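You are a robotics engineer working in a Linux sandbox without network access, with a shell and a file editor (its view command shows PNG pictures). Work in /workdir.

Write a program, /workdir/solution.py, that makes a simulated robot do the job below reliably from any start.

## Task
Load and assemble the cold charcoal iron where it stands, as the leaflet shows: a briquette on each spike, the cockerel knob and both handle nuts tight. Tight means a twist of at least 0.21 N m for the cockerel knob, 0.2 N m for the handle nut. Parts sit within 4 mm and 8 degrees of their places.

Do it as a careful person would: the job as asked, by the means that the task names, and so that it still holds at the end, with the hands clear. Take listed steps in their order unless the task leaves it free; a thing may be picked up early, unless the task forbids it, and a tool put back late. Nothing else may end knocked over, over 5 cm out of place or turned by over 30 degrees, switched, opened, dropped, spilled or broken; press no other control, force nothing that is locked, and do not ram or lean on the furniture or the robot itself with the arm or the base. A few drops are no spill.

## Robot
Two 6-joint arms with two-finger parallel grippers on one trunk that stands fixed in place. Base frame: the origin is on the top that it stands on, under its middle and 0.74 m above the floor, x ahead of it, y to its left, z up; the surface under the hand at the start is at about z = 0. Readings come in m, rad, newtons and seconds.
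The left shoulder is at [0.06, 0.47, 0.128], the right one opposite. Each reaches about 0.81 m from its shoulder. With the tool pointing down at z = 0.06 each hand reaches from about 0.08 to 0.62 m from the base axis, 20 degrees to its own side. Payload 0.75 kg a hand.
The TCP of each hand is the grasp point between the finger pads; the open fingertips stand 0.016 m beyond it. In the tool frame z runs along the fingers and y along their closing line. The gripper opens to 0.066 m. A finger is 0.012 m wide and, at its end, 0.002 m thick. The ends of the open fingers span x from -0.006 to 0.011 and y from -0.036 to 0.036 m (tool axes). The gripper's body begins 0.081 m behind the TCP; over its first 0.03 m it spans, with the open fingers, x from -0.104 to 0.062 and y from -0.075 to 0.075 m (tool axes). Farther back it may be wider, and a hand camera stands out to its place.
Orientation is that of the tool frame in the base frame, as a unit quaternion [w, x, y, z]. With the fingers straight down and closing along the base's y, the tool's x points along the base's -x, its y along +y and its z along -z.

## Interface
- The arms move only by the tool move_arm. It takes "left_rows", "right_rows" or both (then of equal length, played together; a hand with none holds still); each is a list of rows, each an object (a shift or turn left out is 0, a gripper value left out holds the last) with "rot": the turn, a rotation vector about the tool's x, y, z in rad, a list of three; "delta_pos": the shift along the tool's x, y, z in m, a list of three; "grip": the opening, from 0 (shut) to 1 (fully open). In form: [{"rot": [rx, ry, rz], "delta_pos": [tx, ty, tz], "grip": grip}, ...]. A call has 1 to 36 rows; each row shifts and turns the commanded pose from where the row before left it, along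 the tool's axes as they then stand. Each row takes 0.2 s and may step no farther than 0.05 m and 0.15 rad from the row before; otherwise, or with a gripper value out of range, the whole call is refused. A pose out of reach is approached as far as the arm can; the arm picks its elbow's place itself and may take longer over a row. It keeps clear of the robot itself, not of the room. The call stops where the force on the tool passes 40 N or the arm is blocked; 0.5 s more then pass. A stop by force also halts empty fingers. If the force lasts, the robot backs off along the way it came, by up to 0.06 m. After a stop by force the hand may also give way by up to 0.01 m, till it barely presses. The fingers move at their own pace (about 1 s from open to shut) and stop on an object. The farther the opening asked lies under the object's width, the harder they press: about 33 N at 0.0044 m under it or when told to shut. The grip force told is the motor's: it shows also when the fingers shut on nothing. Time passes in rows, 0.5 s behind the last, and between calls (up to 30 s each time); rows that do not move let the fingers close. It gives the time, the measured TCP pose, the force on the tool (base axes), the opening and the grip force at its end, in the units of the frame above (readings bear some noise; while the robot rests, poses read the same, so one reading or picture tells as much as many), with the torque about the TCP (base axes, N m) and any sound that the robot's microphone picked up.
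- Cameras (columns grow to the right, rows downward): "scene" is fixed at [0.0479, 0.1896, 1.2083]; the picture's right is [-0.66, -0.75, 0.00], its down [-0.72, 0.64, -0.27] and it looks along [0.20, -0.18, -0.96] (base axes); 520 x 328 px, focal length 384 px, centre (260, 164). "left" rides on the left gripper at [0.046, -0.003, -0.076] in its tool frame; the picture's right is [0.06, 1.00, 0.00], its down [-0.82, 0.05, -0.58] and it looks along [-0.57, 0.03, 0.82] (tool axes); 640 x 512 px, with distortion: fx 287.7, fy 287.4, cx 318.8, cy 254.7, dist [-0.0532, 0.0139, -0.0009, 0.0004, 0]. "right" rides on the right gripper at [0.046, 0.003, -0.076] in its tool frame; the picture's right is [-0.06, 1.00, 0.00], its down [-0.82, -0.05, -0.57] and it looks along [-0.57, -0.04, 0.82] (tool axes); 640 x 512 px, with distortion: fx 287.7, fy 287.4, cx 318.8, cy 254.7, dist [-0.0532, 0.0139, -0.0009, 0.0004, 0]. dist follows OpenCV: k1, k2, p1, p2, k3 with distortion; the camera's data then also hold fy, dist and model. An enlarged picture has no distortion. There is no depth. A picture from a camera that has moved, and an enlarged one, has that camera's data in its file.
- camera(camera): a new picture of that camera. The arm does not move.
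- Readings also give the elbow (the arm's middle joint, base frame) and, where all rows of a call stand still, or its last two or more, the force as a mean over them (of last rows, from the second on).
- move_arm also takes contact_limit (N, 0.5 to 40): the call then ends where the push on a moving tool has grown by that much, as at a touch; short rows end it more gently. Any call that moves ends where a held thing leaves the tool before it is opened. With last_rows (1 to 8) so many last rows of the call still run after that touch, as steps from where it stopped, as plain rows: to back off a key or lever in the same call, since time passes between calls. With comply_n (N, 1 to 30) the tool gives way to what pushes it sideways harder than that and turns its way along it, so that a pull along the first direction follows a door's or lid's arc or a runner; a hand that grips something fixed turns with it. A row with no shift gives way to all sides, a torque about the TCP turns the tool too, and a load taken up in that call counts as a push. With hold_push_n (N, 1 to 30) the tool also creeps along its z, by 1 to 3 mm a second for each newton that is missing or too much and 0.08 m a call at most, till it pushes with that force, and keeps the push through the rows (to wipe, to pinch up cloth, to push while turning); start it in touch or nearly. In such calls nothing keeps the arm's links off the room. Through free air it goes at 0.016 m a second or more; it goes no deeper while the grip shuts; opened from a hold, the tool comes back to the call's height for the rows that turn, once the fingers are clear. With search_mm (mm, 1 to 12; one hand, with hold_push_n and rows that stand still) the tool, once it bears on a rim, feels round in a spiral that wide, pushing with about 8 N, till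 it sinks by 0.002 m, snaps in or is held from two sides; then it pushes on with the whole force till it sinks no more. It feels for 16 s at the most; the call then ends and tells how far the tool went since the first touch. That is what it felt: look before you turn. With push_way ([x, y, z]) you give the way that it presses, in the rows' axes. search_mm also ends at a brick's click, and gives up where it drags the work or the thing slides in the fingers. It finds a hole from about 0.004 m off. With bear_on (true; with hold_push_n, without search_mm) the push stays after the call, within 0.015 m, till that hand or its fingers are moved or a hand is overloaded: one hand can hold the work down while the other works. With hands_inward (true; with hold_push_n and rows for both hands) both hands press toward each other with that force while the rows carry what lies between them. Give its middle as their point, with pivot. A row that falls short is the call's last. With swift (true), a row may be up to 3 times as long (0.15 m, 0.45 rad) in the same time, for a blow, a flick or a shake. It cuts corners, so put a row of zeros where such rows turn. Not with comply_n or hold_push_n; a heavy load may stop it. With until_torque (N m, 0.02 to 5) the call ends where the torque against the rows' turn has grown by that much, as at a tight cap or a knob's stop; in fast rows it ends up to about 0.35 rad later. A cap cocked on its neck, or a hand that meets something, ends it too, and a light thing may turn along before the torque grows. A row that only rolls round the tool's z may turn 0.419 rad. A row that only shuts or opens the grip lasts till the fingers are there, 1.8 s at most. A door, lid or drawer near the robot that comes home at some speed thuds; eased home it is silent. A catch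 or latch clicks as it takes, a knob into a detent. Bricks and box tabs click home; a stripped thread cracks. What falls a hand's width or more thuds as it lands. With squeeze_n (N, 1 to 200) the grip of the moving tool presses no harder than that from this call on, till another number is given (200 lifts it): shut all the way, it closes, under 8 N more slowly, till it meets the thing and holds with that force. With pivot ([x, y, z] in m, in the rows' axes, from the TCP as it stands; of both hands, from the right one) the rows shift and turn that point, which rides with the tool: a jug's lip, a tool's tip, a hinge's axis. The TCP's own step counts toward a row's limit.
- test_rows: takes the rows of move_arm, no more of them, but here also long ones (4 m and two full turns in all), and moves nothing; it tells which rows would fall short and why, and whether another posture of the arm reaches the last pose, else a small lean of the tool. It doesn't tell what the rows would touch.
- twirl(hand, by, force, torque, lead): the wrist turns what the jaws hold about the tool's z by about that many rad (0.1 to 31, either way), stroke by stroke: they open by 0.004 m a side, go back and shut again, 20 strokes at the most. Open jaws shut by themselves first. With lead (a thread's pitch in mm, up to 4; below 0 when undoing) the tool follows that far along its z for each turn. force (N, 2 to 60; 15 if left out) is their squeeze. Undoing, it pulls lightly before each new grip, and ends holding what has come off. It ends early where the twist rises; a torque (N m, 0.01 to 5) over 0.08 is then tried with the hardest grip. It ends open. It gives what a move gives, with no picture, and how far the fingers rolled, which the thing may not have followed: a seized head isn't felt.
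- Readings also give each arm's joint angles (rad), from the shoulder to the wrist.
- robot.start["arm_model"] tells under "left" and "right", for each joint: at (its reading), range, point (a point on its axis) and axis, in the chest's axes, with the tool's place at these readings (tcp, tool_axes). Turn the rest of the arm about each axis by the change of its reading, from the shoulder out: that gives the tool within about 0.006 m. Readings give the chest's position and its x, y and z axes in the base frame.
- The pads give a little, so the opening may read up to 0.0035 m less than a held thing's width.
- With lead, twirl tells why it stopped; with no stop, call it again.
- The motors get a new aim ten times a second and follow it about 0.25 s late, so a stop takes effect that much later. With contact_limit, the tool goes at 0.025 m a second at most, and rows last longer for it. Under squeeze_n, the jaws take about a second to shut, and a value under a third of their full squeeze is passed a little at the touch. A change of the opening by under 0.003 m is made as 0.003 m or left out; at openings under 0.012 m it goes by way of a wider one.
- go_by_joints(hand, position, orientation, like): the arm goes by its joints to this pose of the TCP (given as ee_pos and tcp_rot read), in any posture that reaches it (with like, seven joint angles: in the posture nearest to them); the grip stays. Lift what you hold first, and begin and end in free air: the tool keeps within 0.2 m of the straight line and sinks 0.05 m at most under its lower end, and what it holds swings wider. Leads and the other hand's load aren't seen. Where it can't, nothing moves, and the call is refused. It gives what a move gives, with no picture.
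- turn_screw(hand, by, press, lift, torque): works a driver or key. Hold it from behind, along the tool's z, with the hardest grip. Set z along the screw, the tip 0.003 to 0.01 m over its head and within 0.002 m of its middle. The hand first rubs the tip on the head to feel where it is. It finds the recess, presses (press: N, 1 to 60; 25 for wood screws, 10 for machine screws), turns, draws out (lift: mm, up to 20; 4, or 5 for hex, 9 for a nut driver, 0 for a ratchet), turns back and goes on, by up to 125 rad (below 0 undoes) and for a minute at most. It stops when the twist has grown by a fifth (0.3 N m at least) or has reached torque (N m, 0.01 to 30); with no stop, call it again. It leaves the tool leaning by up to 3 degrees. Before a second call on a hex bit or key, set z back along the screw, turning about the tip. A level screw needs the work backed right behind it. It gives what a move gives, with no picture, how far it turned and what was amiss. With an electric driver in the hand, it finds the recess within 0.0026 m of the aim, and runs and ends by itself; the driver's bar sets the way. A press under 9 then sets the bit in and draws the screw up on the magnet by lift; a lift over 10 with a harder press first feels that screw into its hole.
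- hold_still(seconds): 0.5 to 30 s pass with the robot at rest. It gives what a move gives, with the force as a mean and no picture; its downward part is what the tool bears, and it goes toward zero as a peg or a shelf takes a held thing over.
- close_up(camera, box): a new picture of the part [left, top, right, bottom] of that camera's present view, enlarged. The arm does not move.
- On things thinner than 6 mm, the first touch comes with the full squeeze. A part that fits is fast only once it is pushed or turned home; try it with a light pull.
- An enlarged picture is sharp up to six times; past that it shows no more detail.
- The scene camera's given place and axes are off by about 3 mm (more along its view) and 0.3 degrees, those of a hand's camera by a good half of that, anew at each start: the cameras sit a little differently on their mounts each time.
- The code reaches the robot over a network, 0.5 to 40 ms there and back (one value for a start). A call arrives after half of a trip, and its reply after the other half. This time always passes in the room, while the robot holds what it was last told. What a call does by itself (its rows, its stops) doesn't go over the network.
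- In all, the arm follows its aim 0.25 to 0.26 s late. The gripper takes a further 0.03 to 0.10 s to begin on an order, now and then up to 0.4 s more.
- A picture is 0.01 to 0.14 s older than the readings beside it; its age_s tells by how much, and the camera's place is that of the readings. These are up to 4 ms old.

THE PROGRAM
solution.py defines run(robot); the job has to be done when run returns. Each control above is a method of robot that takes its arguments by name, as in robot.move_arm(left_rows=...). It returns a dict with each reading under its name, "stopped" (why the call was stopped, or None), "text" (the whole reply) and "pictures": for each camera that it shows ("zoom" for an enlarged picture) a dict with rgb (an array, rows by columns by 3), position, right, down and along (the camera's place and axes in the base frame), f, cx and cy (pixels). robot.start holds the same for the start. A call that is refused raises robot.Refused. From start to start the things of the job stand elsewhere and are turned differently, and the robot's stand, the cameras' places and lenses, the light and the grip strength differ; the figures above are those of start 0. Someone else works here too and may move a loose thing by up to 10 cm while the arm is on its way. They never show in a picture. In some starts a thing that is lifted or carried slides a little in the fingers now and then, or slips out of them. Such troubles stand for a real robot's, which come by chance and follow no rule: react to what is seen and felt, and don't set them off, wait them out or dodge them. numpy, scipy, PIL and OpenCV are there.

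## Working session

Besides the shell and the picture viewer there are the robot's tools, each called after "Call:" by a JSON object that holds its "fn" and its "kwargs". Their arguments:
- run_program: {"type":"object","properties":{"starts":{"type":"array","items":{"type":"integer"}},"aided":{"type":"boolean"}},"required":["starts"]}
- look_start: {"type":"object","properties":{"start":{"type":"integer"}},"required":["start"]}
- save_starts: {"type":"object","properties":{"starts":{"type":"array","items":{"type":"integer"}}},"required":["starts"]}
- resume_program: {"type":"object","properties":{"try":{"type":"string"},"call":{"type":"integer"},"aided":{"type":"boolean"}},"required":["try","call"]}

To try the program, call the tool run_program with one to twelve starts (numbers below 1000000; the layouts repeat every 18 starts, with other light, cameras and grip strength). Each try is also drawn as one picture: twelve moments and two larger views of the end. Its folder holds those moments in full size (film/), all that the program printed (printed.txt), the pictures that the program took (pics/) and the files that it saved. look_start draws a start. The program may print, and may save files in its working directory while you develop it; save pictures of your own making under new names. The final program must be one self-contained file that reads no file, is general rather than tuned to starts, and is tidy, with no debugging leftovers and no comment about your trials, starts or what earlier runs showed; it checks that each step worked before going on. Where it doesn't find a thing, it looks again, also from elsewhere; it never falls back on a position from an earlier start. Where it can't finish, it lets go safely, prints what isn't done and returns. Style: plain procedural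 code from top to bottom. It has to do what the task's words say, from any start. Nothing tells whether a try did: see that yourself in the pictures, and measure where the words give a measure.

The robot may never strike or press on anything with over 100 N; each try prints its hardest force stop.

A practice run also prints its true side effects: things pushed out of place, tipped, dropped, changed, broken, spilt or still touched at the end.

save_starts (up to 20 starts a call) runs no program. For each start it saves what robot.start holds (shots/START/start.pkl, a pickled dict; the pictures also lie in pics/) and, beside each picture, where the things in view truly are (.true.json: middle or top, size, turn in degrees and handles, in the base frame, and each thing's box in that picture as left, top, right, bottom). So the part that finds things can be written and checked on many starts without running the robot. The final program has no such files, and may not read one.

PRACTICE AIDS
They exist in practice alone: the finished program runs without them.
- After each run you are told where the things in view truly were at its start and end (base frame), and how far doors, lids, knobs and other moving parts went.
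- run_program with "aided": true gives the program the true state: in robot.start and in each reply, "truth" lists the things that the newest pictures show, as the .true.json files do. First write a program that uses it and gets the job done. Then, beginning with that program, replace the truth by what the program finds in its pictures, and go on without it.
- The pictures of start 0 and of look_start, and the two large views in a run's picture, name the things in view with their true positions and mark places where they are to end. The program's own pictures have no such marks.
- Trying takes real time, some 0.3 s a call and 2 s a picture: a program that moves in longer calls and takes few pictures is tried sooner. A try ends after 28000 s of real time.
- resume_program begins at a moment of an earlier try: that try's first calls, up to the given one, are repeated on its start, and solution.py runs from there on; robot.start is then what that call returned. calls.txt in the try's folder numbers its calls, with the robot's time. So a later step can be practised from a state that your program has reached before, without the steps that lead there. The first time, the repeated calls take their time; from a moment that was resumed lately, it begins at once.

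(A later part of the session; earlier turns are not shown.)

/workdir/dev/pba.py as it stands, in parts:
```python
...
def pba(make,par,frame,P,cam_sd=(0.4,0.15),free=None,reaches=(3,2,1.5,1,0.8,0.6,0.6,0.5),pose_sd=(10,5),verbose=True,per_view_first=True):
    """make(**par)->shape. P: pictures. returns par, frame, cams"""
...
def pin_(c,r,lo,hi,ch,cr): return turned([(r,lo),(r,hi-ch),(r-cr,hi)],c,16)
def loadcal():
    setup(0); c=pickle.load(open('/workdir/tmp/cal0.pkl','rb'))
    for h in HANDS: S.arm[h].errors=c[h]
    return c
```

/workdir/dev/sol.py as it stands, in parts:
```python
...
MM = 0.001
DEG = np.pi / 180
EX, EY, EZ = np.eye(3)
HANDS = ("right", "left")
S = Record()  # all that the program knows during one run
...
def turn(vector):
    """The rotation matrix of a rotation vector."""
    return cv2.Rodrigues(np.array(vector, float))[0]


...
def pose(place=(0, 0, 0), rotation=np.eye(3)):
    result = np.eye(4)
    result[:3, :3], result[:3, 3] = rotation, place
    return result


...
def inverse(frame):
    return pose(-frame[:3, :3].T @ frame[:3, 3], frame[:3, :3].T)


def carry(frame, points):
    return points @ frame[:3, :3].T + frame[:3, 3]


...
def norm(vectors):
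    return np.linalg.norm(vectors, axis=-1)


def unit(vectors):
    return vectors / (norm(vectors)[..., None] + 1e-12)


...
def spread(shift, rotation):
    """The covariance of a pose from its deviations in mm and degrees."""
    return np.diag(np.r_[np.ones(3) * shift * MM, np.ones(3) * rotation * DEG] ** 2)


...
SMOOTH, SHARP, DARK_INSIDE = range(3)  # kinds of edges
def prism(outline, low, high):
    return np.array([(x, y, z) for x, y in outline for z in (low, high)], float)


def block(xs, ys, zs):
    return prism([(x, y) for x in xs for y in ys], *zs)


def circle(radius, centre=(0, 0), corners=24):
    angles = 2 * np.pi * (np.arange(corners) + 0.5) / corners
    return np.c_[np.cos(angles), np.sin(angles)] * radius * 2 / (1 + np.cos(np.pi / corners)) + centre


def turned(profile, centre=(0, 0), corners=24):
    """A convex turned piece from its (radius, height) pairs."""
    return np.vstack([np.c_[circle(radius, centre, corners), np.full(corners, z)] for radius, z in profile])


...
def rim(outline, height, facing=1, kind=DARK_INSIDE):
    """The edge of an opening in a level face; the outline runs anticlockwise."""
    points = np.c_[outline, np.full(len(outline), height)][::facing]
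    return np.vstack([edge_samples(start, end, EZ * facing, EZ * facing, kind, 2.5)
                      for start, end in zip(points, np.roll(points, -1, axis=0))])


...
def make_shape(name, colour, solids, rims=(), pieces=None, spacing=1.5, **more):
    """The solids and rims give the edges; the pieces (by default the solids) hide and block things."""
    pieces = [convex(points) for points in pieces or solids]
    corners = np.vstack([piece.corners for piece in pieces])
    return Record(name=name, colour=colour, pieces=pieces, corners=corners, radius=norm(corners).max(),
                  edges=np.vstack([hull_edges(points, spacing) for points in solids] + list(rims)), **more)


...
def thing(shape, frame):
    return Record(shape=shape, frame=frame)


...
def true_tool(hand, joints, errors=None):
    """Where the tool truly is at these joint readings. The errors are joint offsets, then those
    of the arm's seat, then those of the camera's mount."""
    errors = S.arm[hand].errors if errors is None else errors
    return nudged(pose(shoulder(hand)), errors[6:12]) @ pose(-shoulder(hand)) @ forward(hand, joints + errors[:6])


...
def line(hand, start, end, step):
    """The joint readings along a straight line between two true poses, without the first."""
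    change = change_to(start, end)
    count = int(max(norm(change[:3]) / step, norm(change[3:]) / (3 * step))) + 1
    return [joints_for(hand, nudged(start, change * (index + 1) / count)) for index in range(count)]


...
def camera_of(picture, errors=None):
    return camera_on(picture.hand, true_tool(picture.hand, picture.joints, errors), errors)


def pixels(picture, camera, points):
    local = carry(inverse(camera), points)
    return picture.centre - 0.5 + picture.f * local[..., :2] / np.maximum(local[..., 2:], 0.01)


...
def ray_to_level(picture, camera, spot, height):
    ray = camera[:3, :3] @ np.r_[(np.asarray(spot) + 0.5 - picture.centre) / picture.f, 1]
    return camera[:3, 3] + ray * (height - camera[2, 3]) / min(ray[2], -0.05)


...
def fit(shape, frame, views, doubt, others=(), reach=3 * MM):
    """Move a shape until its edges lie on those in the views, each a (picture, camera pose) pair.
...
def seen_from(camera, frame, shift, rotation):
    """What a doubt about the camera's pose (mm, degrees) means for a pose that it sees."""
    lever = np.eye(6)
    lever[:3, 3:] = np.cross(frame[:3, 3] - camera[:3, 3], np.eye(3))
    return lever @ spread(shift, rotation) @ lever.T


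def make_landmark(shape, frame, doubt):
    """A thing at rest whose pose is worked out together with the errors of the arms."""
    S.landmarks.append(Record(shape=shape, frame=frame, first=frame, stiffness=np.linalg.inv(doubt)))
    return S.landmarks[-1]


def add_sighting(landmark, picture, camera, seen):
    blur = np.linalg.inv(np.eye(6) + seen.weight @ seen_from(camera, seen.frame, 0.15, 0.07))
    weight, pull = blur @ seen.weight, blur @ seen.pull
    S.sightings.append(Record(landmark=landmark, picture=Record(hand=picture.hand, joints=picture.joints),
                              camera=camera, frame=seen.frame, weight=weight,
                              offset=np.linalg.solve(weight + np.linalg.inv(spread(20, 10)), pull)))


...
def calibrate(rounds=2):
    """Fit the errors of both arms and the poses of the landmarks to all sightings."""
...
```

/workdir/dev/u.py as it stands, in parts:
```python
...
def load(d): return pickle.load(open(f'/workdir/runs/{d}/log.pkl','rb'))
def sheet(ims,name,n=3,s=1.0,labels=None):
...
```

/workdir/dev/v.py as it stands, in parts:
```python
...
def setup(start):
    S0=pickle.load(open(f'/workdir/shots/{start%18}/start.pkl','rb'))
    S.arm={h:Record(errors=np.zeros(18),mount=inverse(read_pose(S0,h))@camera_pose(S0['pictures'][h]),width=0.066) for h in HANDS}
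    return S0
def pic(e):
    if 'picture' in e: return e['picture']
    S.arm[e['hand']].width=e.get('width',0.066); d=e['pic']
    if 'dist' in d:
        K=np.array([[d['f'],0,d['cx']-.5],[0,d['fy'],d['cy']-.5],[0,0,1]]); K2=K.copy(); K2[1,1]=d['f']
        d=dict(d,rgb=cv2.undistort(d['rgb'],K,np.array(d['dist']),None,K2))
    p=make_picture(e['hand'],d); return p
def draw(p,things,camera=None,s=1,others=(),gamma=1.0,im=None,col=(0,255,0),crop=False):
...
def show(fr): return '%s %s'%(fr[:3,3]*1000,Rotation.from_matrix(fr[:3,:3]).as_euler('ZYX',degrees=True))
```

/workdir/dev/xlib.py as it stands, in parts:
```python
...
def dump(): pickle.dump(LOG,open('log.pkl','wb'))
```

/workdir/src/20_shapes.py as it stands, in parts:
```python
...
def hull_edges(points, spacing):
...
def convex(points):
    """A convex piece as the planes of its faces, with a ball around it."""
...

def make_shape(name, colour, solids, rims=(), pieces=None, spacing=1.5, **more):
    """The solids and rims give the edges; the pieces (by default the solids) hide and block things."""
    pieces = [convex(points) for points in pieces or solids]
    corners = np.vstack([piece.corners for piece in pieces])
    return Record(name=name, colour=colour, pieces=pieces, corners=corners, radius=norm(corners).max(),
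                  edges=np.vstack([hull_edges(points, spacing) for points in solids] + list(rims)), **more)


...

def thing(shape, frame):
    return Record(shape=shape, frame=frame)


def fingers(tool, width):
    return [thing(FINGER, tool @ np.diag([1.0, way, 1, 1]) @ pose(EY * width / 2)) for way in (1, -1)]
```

View /workdir/tmp/a.png

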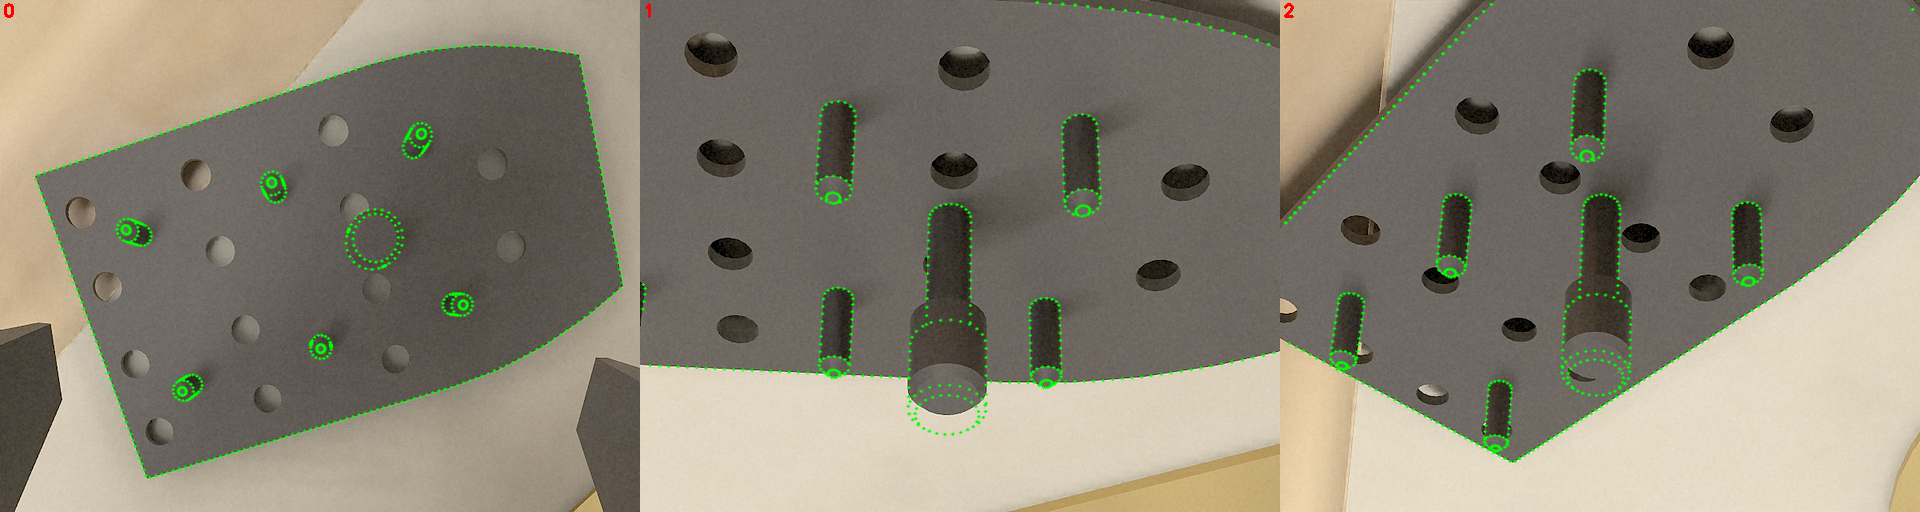

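```bash
cd /workdir; cat > dev/t4.py <<'E'
from pba import *
c=loadcal()
L=load('011_start0')
P=[e['picture'] for e in L if e['tag']=='grate']
def par_(half,heel,nose,nh,n=8):
    a=np.linspace(0,1,n); side=np.c_[np.r_[heel,25+(nose-25)*a],np.r_[half,half-(half-nh)*a*a]]; return np.vstack([side*[1,-1],side[::-1]])
def grate(half,nh,t,sh,kx,kr,k00,k0,k1,kc,h0,h1,h2,h3,y0,y1,hr):
    H=[(x,y) for x in(h0,h1,h2) for y in(-y1,-y0,y0,y1)]+[(h3,-y0),(h3,y0)]
    return make_shape('g','black',[prism(par_(half,-77.5,81.5,nh),t,9),turned([(4,9),(4,k00)],(kx,0)),turned([(4,k00),(kr,k0),(kr,k1-kc),(kr-1.2,k1)],(kx,0))]+[pin_((x,y),3,9,sh,2,1.8) for x in(-53.5,-11.5,30.5) for y in(-23,23)],[rim(circle(hr,h),9,kind=SHARP) for h in H],spacing=2)
par=dict(half=47,nh=32.6,t=6,sh=28,kx=9.5,kr=7,k00=33,k0=36,k1=50,kc=1,h0=-68,h1=-31,h2=10,h3=50,y0=11.5,y1=33,hr=4)
par,fr,C=pba(grate,par,pose([0.2559,0.2152,0.0077],turn(EZ*60*DEG)),P,cam_sd=(1,0.3),reaches=(3,2,2,1.5,1,0.8,0.6,0.6,0.5))
ims=[draw(P[i],[thing(grate(**par),fr)],C[i],gamma=0.6) for i in (6,9,11)]
L=load('010_start0'); A=[pic(e) for e in L]
def go(f,par,fr,idx,show_,**k):
    P=[A[i] for i in idx]; par,fr,C=pba(f,par,fr,P,cam_sd=(1,0.3),reaches=(2,2,1.5,1,0.8,0.6,0.6,0.5),**k)
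    ims.extend(draw(P[i],[thing(f(**par),fr)],C[i],gamma=0.8) for i in show_); return fr,C
def briq(r,h,hr): return make_shape('b','',[prism([(r*np.sin(k*60*DEG),r*np.cos(k*60*DEG)) for k in range(6)],-h,h)],[rim(circle(hr),h*u,u) for u in(1,-1)])
go(briq,dict(r=14.2,h=21,hr=4.5),pose([0.25,-0.226,0.029],turn(EZ*-90*DEG)),[0,1,2,3],[0])
def nut(r,z0,cr,zb,hr,tr): return make_shape('n','',[turned([(r,z0),(r,7.2),(tr,8)]),turned([(cr,zb),(cr,z0)])],[rim(circle(hr),8)])
go(nut,dict(r=12.7,z0=-4,cr=9.5,zb=-8,hr=4.35,tr=12),pose([0.435,-0.204,0.016]),[24,25,26,27,28],[0,3])
def handle(x0,x1,w,h,hx,hr,r0,r1,r2,sq):
    return make_shape('h','',[block((x0*s,x1*s),(-w,w),(-h,h)) for s in(1,-1)]+[turned([(r0,-x0),(r1,-25),(r2,0),(r1,25),(r0,x0)])[:,::-1]*[1,1,sq/10]],[rim(circle(hr,(hx*s,0)),h) for s in(1,-1)])
go(handle,dict(x0=44,x1=72,w=14,h=10,hx=58,hr=4.75,r0=9.5,r1=11.5,r2=12,sq=8.5),pose([0.515,-0.387,0.017],turn(EZ*-25*DEG)@turn(EY*6*DEG)),[13,14,15,16,17],[2,3])
def post(R,z1,z2,r,hr,h,rb,zb): return make_shape('p','',[turned([(R,h*u),(R,z1*u),(r,z2*u)]) for u in(1,-1)]+[turned([(r,-z2),(r,z2)]),turned([(r,-zb-3),(rb,-zb),(rb,zb),(r,zb+3)])],[rim(circle(hr),h)])
go(post,dict(R=11,z1=24.5,z2=21.5,r=7.5,hr=5.4,h=27.5,rb=8.3,zb=6),pose([0.5,-0.045,0.0355]),[10,11],[0,1])
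sheet(ims,'tmp/a.png',4,0.75)
E
time python dev/t4.py
```

```text
half=47.17(0.01) nh=32.50(0.03) t=5.94(0.03) sh=28.13(0.02) kx=9.50(0.01) kr=6.92(0.01) k00=33.00(3.00) k0=33.77(0.05) k1=49.90(0.04) kc=1.40(0.05) h0=-68.51(0.02) h1=-32.50(0.01) h2=9.49(0.01) h3=51.50(0.02) y0=11.99(0.01) y1=33.99(0.01) hr=4.40(0.00)
[255.98 215.14   7.75] [60.   -0.02 -0.13] rms 0.079 found 0.98 tweak [0.75 0.52 0.44 2.61 1.56 2.56]
r=14.24(0.07) h=21.06(0.14) hr=4.54(0.03)
[ 248.42 -225.82   27.16] [-90.61   0.05   0.08] rms 0.031 found 0.98 tweak [0.05 0.13 0.14 0.98 0.95 0.37]
r=13.23(0.05) z0=-2.36(0.06) cr=9.32(0.08) zb=-7.72(0.10) hr=4.61(0.03) tr=12.49(0.05)
[ 433.41 -205.5    14.89] [-4.07  0.06 -0.03] rms 0.104 found 0.92 tweak [0.08 0.13 0.34 0.95 1.07 0.55]
x0=44.18(0.14) x1=71.89(0.23) w=12.85(0.04) h=9.82(0.03) hx=58.05(0.19) hr=5.06(0.02) r0=11.62(0.05) r1=13.49(0.05) r2=13.85(0.05) sq=7.28(0.03)
[ 511.49 -389.42   15.58] [-25.72   5.92   0.07] rms 0.090 found 0.97 tweak [0.28 0.43 0.38 1.88 1.16 0.71]
R=10.94(0.10) z1=23.49(0.20) z2=20.49(0.18) r=7.46(0.07) hr=5.52(0.06) h=27.48(0.23) rb=8.39(0.08) zb=4.38(0.08)
[500.46 -46.32  34.93] [ 1.81 -0.18  0.08] rms 0.065 found 0.91 tweak [0.14 0.15 0.27 1.69 0.71 0.6 ]
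real	0m19.448s
user	0m21.923s
sys	0m0.422s
```

View /workdir/tmp/a.png

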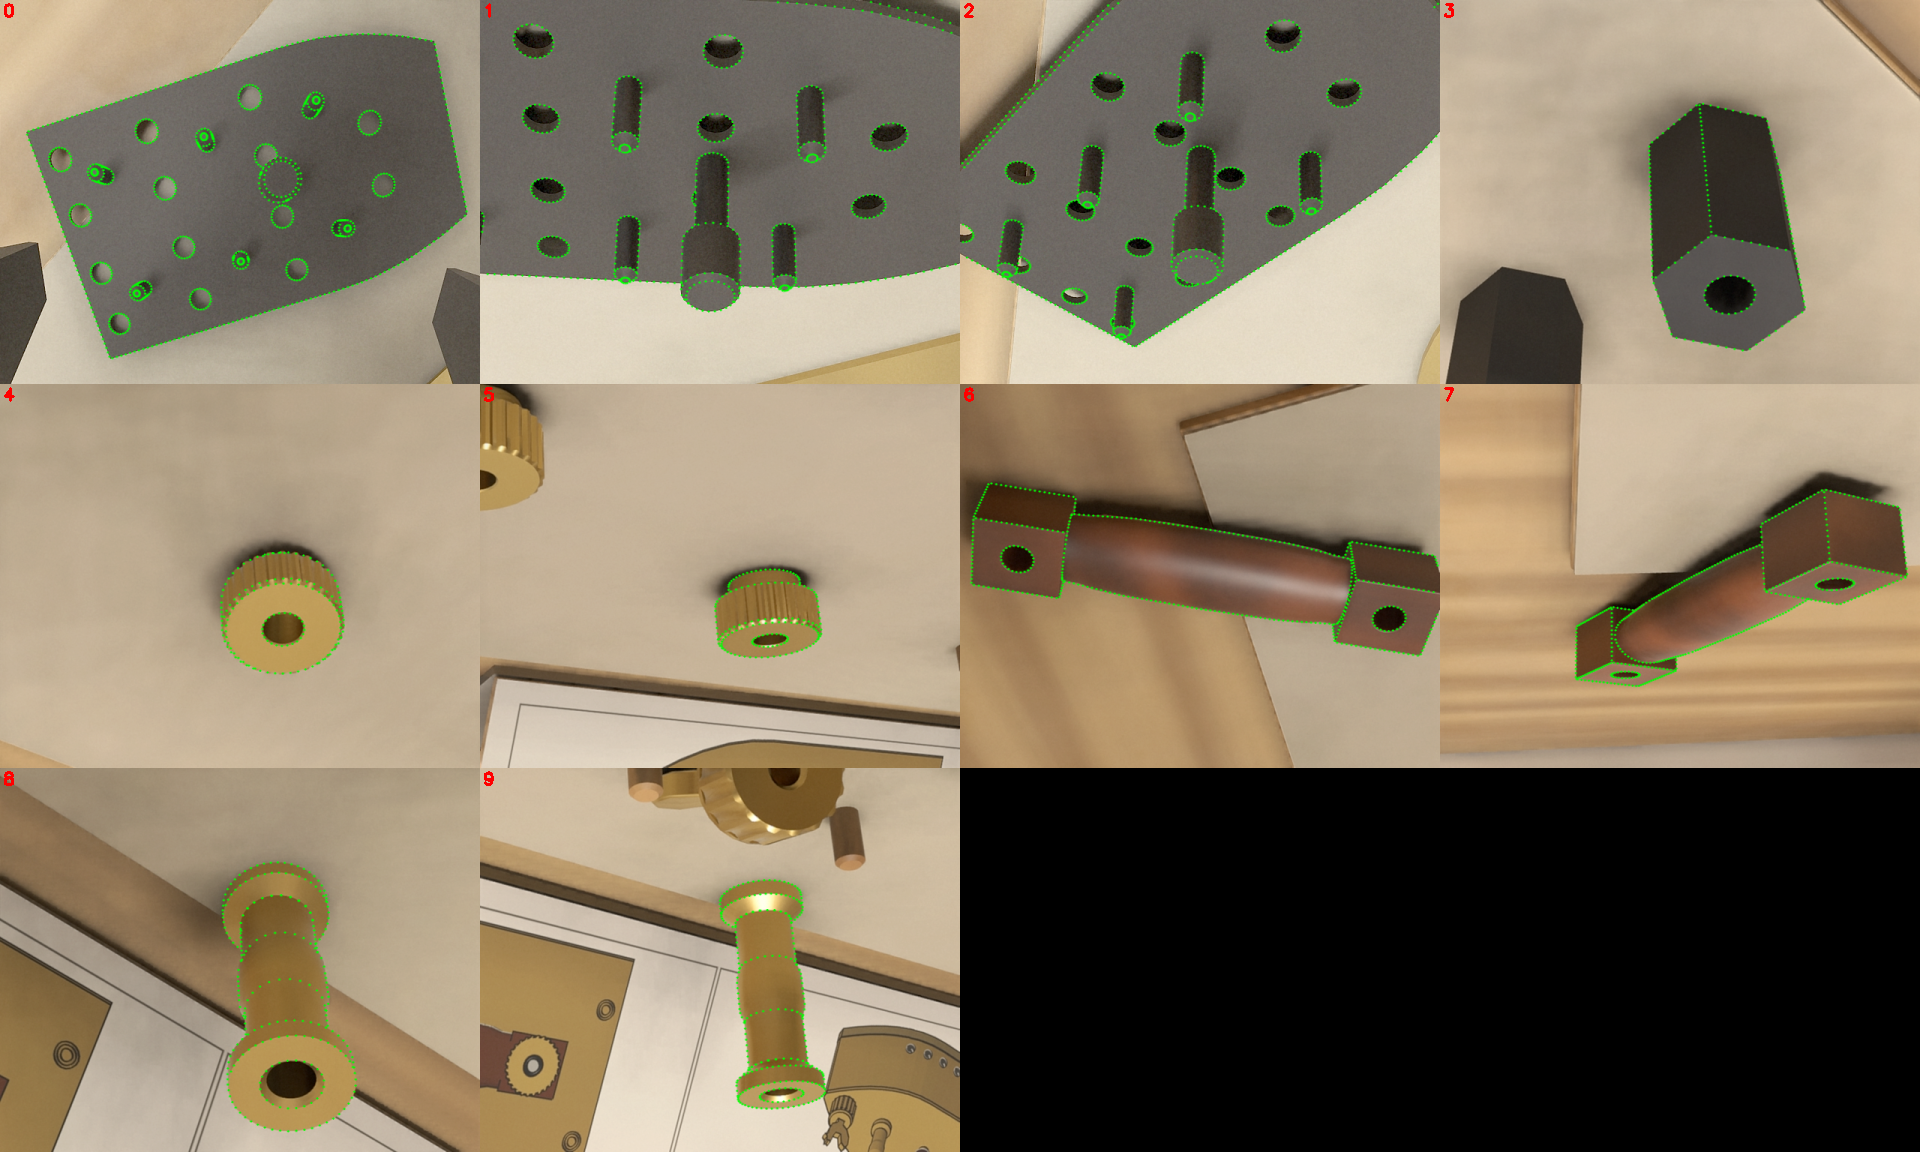

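```bash
cd /workdir; cat > dev/t5.py <<'E'
from pba import *
c=loadcal()
L=load('010_start0'); A=[pic(e) for e in L]; P=A[19:23]
def knob(r,z1,z2,tr,hr): return make_shape('k','',[turned([(r-0.6,-8),(r,-7.2),(r,z1),(tr,z2)])],[rim(circle(hr),-8,-1)])
best=None
for yaw in (14,-14,30,0):
    fr=pose([0.437,-0.099,0.021],turn(EZ*yaw*DEG)@turn(EY*110*DEG)@turn(EZ*90*DEG)); r=Record(frame=fr)
    for re in (0.008,0.003): r=fit(knob(12.7,7,10,10.5,4.2),r.frame,[(p,camera_of(p)) for p in P],spread(8,15),reach=re)
    print(r.support,show(r.frame))
    if best is None or r.support>best.support: best=r
par,fr,C=pba(knob,dict(r=12.7,z1=7,z2=10,tr=10.5,hr=4.2),best.frame,P,cam_sd=(0.5,0.2),reaches=(2,2,1.5,1,0.8,0.6,0.6,0.5))
z=fr[:3,2]; x=unit(np.cross(EZ,z)); fr=pose(fr[:3,3],np.array([x,np.cross(z,x),z]).T); print(np.degrees(np.arccos(z[2])),fr)
ims=[draw(P[i],[thing(knob(**par),fr)],C[i],gamma=0.8) for i in (0,2)]
for i in (1,2):
  for yy in (2.5,):
    xs=np.arange(-25,25,0.1); zs=np.arange(40,-11,-0.1); X,Z=np.meshgrid(xs,zs)
    uv=pixels(P[i],C[i],carry(fr,np.dstack([X,X*0+yy,Z])*MM)).astype(np.float32); o=cv2.remap(P[i].image,uv[...,0],uv[...,1],cv2.INTER_CUBIC); g=o.copy()
    for k in range(-20,21,5): cv2.line(g,((k+25)*10,0),((k+25)*10,510),(0,0,255)); cv2.putText(g,str(k),((k+25)*10-8,500),0,0.4,(0,0,0))
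    for k in range(-10,40,5): cv2.line(g,(0,(40-k)*10),(500,(40-k)*10),(0,0,255)); cv2.putText(g,str(k),(0,(40-k)*10),0,0.4,(0,0,0))
    ims.append(cv2.addWeighted(o,0.6,g,0.4,0))
pickle.dump((fr,C),open('tmp/knob.pkl','wb'))
sheet(ims,'tmp/a.png',2,1.3)
E
time python dev/t5.py
```

```text
0.780141370756056 [ 434.27 -102.61   21.5 ] [106.85   5.86 111.18]
0.7747602241531201 [ 434.27 -102.58   21.56] [ 96.54 -19.68 112.58]
0.7761445138971658 [ 434.27 -102.61   21.49] [106.91   6.32 111.23]
0.7829870775398772 [ 434.27 -102.59   21.51] [104.37  -0.13 111.1 ]
r=13.18(0.03) z1=5.78(0.05) z2=8.17(0.11) tr=9.50(0.39) hr=3.30(0.04)
[ 435.16 -102.13   21.47] [104.53   0.55 109.25] rms 0.112 found 0.84 tweak [0.35 0.4  0.3  1.14 2.32 1.61]
109.25160491060466 [[-0.25  0.32  0.91  0.44]
 [ 0.97  0.08  0.23 -0.1 ]
 [ 0.    0.94 -0.33  0.02]
 [ 0.    0.    0.    1.  ]]
real	0m2.885s
user	0m2.571s
sys	0m0.501s
```

View /workdir/tmp/a.png

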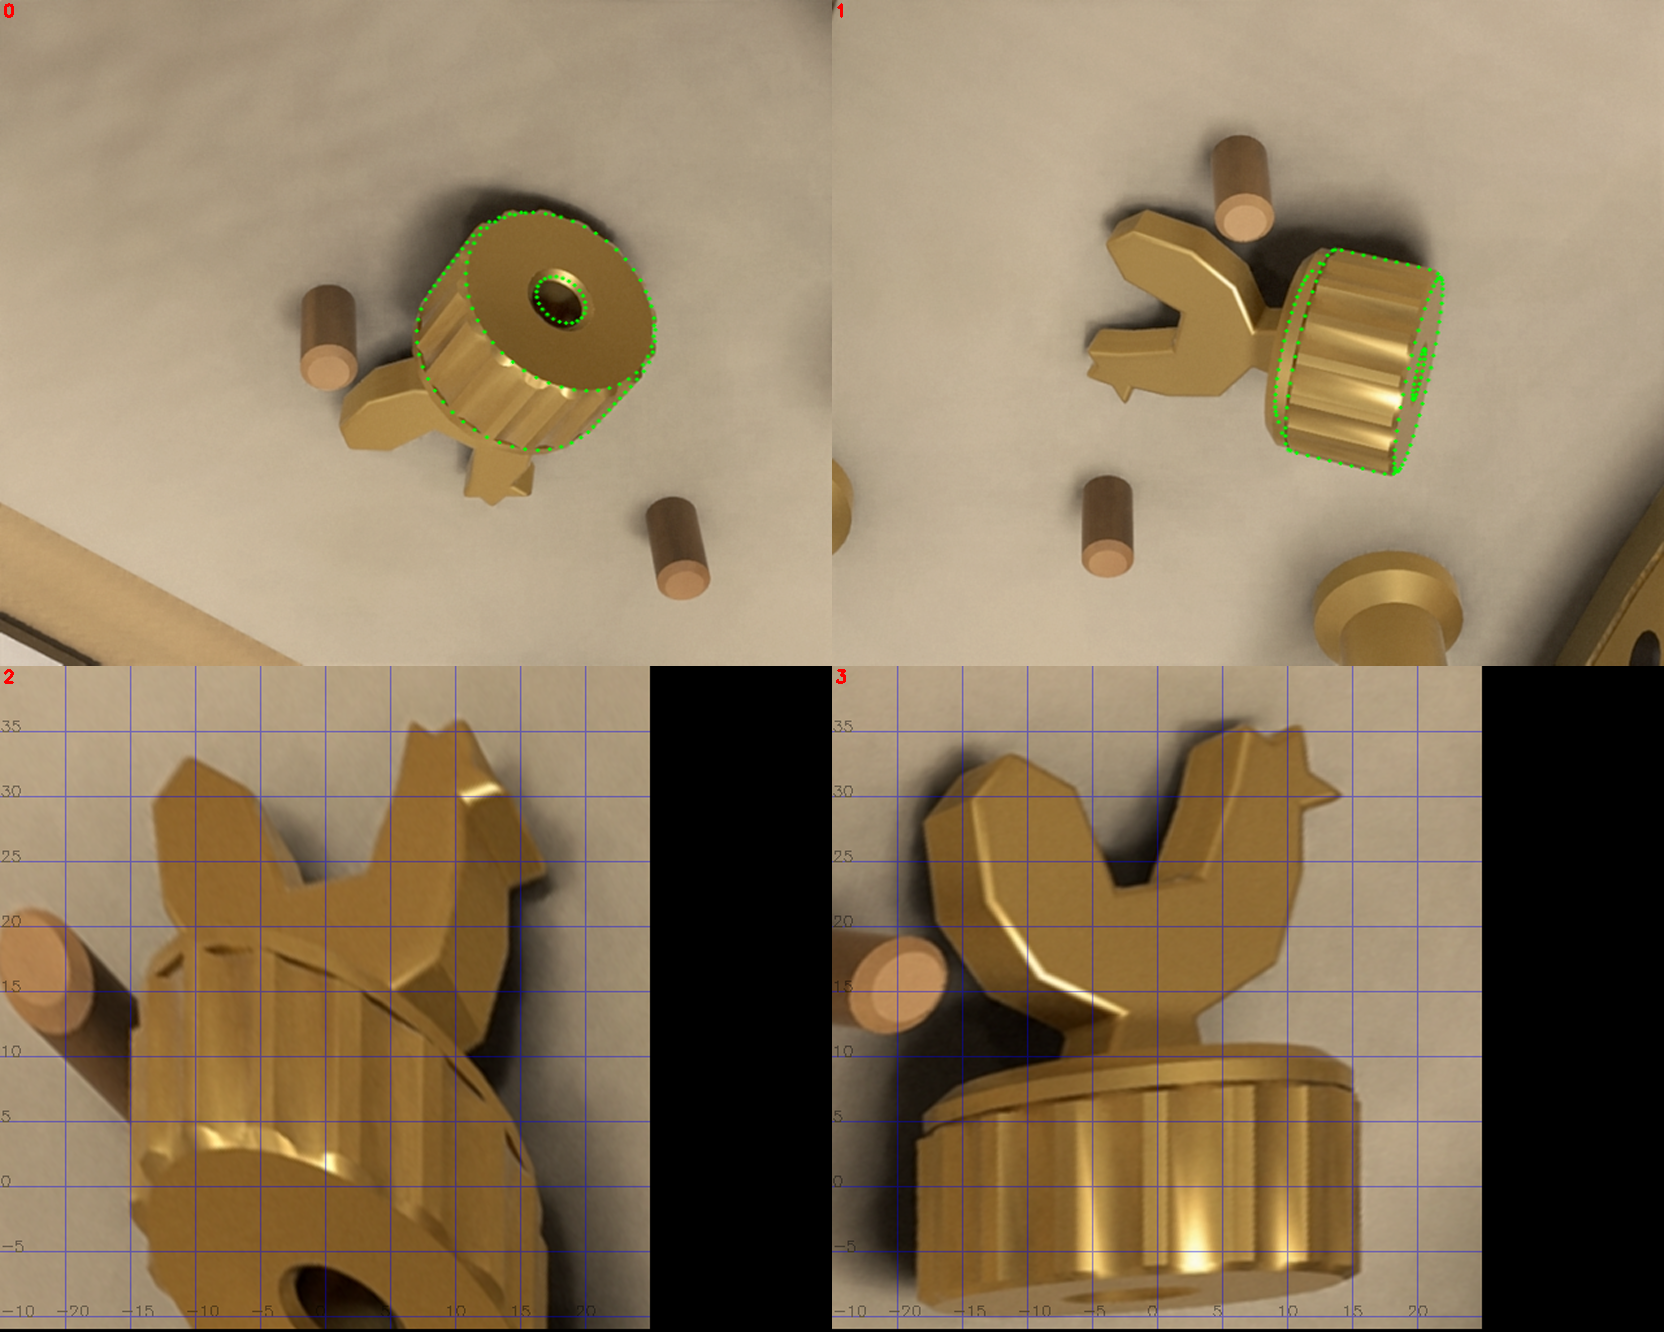

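```bash
cd /workdir; python - <<'E'
s=open('src/20_shapes.py').read()
a=s.index('def make_shape'); b=s.index('def thing(')
s=s[:a]+'''def depth_outside(piece, points):
    return (points @ piece.planes[:, :3].T + piece.planes[:, 3]).max(-1)


def make_shape(name, colour, solids, rims=(), pieces=None, spacing=1.5):
    """The solids and rims give the edges; the pieces (by default the solids) hide and block things."""
    hulls, edges = [convex(points) for points in solids], list(rims)
    for points, hull in zip(solids, hulls):
        samples = hull_edges(points, spacing)
        for other in hulls:
            samples = samples if other is hull else samples[depth_outside(other, samples[:, :3]) > 0.05 * MM]
        edges.append(samples)
    corners = np.vstack(solids) * MM
    return Record(name=name, colour=colour, pieces=[convex(points) for points in pieces] if pieces else hulls,
                  corners=corners, radius=norm(corners).max(), edges=np.vstack(edges))


def sole(heel, half_width, nose, nose_half_width):
    """An outline like the iron's. In all of its parts x runs from the lid's knob towards the tip."""
    along = np.linspace(0, 1, 11)
    side = np.c_[np.r_[heel, 25 + (nose - 25) * along],
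                 np.r_[half_width, half_width - (half_width - nose_half_width) * along ** 2]]
    return np.vstack([side * [1, -1], side[::-1]])


def pin(centre, radius, low, high, chamfer=1.3):
    return turned([(radius, low), (radius, high - chamfer), (radius - 0.9 * chamfer, high)], centre, 16)


OUTLINE = sole(-95, 54, 132, 3)
RIM_HEIGHT, FLOOR_HEIGHT, GRATE_TOP, LID_TOP, BOARD_HEIGHT = 66, 10, 9, 3, 8
PINS, STUD, RODS = [(-87, -30), (-87, 30)], (108, 0), [(-58, 0), (58, 0)]
SPIKES, GRATE_KNOB = [(x, y) for x in (-53.5, -11.5, 30.5) for y in (-23, 23)], (9.5, 0)


def body_shape():
    cavity = sole(-79, 48.9, 95, 27)
    pins = [pin(centre, 3.5, RIM_HEIGHT, 77) for centre in PINS] + [pin(STUD, 2.95, RIM_HEIGHT, 81)]
    walls = [prism([OUTLINE[k - 1], OUTLINE[k], cavity[k - 1], cavity[k]], 0, RIM_HEIGHT) for k in range(len(cavity))]
    shape = make_shape("body", "brass", [prism(OUTLINE, 0, RIM_HEIGHT)] + pins, [rim(cavity, RIM_HEIGHT)],
                       walls + pins + [prism(OUTLINE, 0, FLOOR_HEIGHT)], 3)
    shape.edges = shape.edges[shape.edges[:, 2] > 4 * MM]
    return shape


def grate_shape():
    plate = prism(sole(-77.5, 47.1, 81.5, 32.5), 6, GRATE_TOP)
    spikes = [pin(centre, 3, GRATE_TOP, 28, 2) for centre in SPIKES]
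    knob = [turned([(4, GRATE_TOP), (4, 33)], GRATE_KNOB), turned([(4, 33), (7, 34), (7, 48.6), (5.7, 50)], GRATE_KNOB)]
    holes = [(x, y) for x in (-68.5, -32.5, 9.5) for y in (-34, -12, 12, 34)] + [(51.5, -12), (51.5, 12)]
    return make_shape("grate", "black", [plate] + spikes + knob,
                      [rim(circle(4.4, centre, 12), GRATE_TOP, kind=SHARP) for centre in holes], spacing=2.5)


def lid_shape():
    rods = [pin(centre, 4, LID_TOP, 95) for centre in RODS]
    holes = [circle(4.5, centre) for centre in PINS] + [circle(4.1, STUD)]
    return make_shape("lid", "brass", [prism(OUTLINE, 0, LID_TOP), turned([(10, 9), (10, 21), (8, 23)])] + rods,
                      [rim(hole, LID_TOP, kind=SHARP) for hole in holes], spacing=3)


def briquette_shape():
    corners = [(14.2 * np.sin(k * 60 * DEG), 14.2 * np.cos(k * 60 * DEG)) for k in range(6)]
    return make_shape("briquette", "black", [prism(corners, -21, 21)], [rim(circle(4.5), 21 * up, up) for up in (1, -1)])


def post_shape():
    flanges = [turned([(11, 27.5 * up), (11, 23.5 * up), (7.5, 20.5 * up)]) for up in (1, -1)]
    shaft = [turned([(7.5, -20.5), (7.5, 20.5)]), turned([(7.5, -7.4), (8.4, -4.4), (8.4, 4.4), (7.5, 7.4)])]
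    return make_shape("post", "brass", flanges + shaft, [rim(circle(5.5), 27.5 * up, up, SHARP) for up in (1, -1)])


def handle_shape():
    ends = [block((44 * way, 72 * way), (-13, 13), (-10, 10)) for way in (1, -1)]
    grip = turned([(11.6, -44), (13.5, -25), (13.9, 0), (13.5, 25), (11.6, 44)])[:, ::-1] * [1, 1, 0.72]
    return make_shape("handle", "wood", ends + [grip],
                      [rim(circle(5, centre), 10 * up, up) for centre in RODS for up in (1, -1)], spacing=2)


def nut_shape():
    return make_shape("nut", "brass", [turned([(12.9, -2.4), (12.9, 7.2), (12.2, 8)]), turned([(9, -8), (9, -2.4)])],
                      [rim(circle(4.5), 8 * up, up) for up in (1, -1)])


def knob_shape():
    base = turned([(12.4, -8), (13, -7.2), (13, 6), (12.6, 7.2), (10.5, 9.3)])
    outlines = [[(-3, 9.3), (3.5, 9.3), (3, 13), (-2.5, 13)],
                [(-2.5, 13), (3, 13), (9, 17), (11.2, 25), (3.7, 24), (-3, 23), (-13, 22), (-9, 16.3)],
                [(-13, 22), (-3, 23), (-6.3, 30.5), (-11, 33), (-14, 30)],
                [(3.7, 24), (11.2, 25), (11.2, 35.5), (7, 35.5)], [(11.2, 29), (14, 30), (11.2, 32)]]
    cockerel = [prism(outline, -2.5, 2.5)[:, [0, 2, 1]] for outline in outlines]
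    return make_shape("knob", "brass", [base] + cockerel, [rim(circle(4.2), -8, -1, SHARP)])


def finger_shape():
    blade = np.vstack([block((-6, 6), (0, 2), (16, 16)), block((-33, 23), (0, 22), (-50, -50))])
    return make_shape("finger", "black", [blade, block((-35, 25), (0, 40), (-81, -50))])


BODY, GRATE, LID, BRIQUETTE = body_shape(), grate_shape(), lid_shape(), briquette_shape()
POST, HANDLE, NUT, KNOB, FINGER = post_shape(), handle_shape(), nut_shape(), knob_shape(), finger_shape()


'''+s[b:]
open('src/20_shapes.py','w').write(s)
E
cat > dev/t6.py <<'E'
from v import *
c=pickle.load(open('tmp/cal0.pkl','rb')); setup(0); S.landmarks=[]; S.sightings=[]; S.doubt=np.zeros((0,0))
for h in HANDS: S.arm[h].errors=c[h]
body=make_landmark(BODY,c['body'],spread([50,50,0.2],[0.05,0.05,10]))
lid=make_landmark(LID,pose([0.4234,0.193,0.008],turn(EZ*-90.5*DEG)),spread([50,50,0.2],[0.05,0.05,10]))
gr=make_landmark(GRATE,pose([0.256,0.2151,0.008],turn(EZ*60*DEG)),spread([50,50,0.2],[0.05,0.05,10]))
L=load('005_start0'); L2=load('011_start0')
V=[(body,pic(L[i])) for i in list(range(1,23))+[27,28,29,30,31]]+[(body,e['picture']) for e in L2[:30:3]]+[(lid,e['picture']) for e in L2[30:60:5]]+[(gr,e['picture']) for e in L2[60::2]]
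for rnd in range(2):
    S.sightings=[]
    for m,p in V:
        cam=camera_of(p); r=fit(m.shape,m.frame,[(p,cam)],seen_from(cam,m.frame,2,1),reach=0.004)
        if r.support>0.8: add_sighting(m,p,cam,r)
        else: print('bad',m.shape.name,r.support)
    calibrate(3)
print([show(m.frame) for m in S.landmarks],[int(s.surprise) for s in S.sightings])
for h in HANDS: print(S.arm[h].errors*1000)
pickle.dump({h:S.arm[h].errors for h in HANDS}|{'body':body.frame},open('tmp/cal0.pkl','wb'))
pickle.dump((S.landmarks,S.sightings),open('tmp/sight0.pkl','wb'))
A=[pic(e) for e in load('010_start0')]
def tri(obs):
    M=0;b=0
    for p,uv in obs:
        cam=camera_of(p); d=unit(ray_to_level(p,cam,np.array(uv)/1.3,0)-cam[:3,3]); Q=np.eye(3)-np.outer(d,d); M=M+Q; b=b+Q@cam[:3,3]
    return np.linalg.solve(M,b)
for o in ([(A[19],(327,372)),(A[21],(1245-832,221))],[(A[19],(683,580)),(A[21],(1108-832,561))]):
    X=tri(o); print('peg',X*1000,carry(inverse(body.frame),X)*1000)
ims=[]
for i in (2,27,35,37):
    p=pic(L[i]) if i<35 else pic(dict(L[i],width=L[i]['r']['left_width'])); im=cv2.resize(p.image,None,fx=2,fy=2,interpolation=cv2.INTER_CUBIC); cam=camera_of(p); tool=true_tool(p.hand,p.joints)
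    for f in fingers(tool,p.width):
        for pc in f.shape.pieces:
            uv=(pixels(p,cam,carry(f.frame,pc.corners))+0.5)*2-0.5; cv2.polylines(im,[cv2.convexHull(uv.round().astype(np.int32))],True,(0,255,0))
    ims.append(im[300:])
sheet(ims,'tmp/a.png',2,0.75)
E
time python dev/t6.py
```

```text
['[323.39 -41.44   7.96] [-90.37   0.01   0.  ]', '[422.07 192.99   7.96] [-90.38  -0.01   0.01]', '[254.49 215.84   8.09] [60.21  0.03 -0.02]'] [1, 2, 3, 0, 1, 0, 0, 2, 0, 1, 3, 1, 3, 2, 1, 1, 0, 1, 1, 2, 1, 1, 6, 2, 1, 0, 1, 0, 0, 0, 0, 2, 0, 0, 1, 0, 1, 3, 1, 0, 0, 0, 0, 0, 0, 0, 1, 0, 0]
[-7.78 -3.97 -3.82 11.33 33.77 53.2   0.92 -1.45 -1.32  2.67  5.59 -2.13  1.57  0.46 -2.34 -0.92  3.61  0.55]
[  1.74   0.33   3.09  15.69 -17.54 -10.21  -0.9    1.45   0.83  -0.76  -1.1   -0.48  -0.85   0.7    0.92   2.55   0.85  -0.02]
peg [ 452.95 -117.66   22.08] [ 75.37 130.06  14.12]
peg [453.18 -57.62  21.39] [ 15.33 129.89  13.42]
real	0m5.876s
user	0m4.901s
sys	0m1.268s
```

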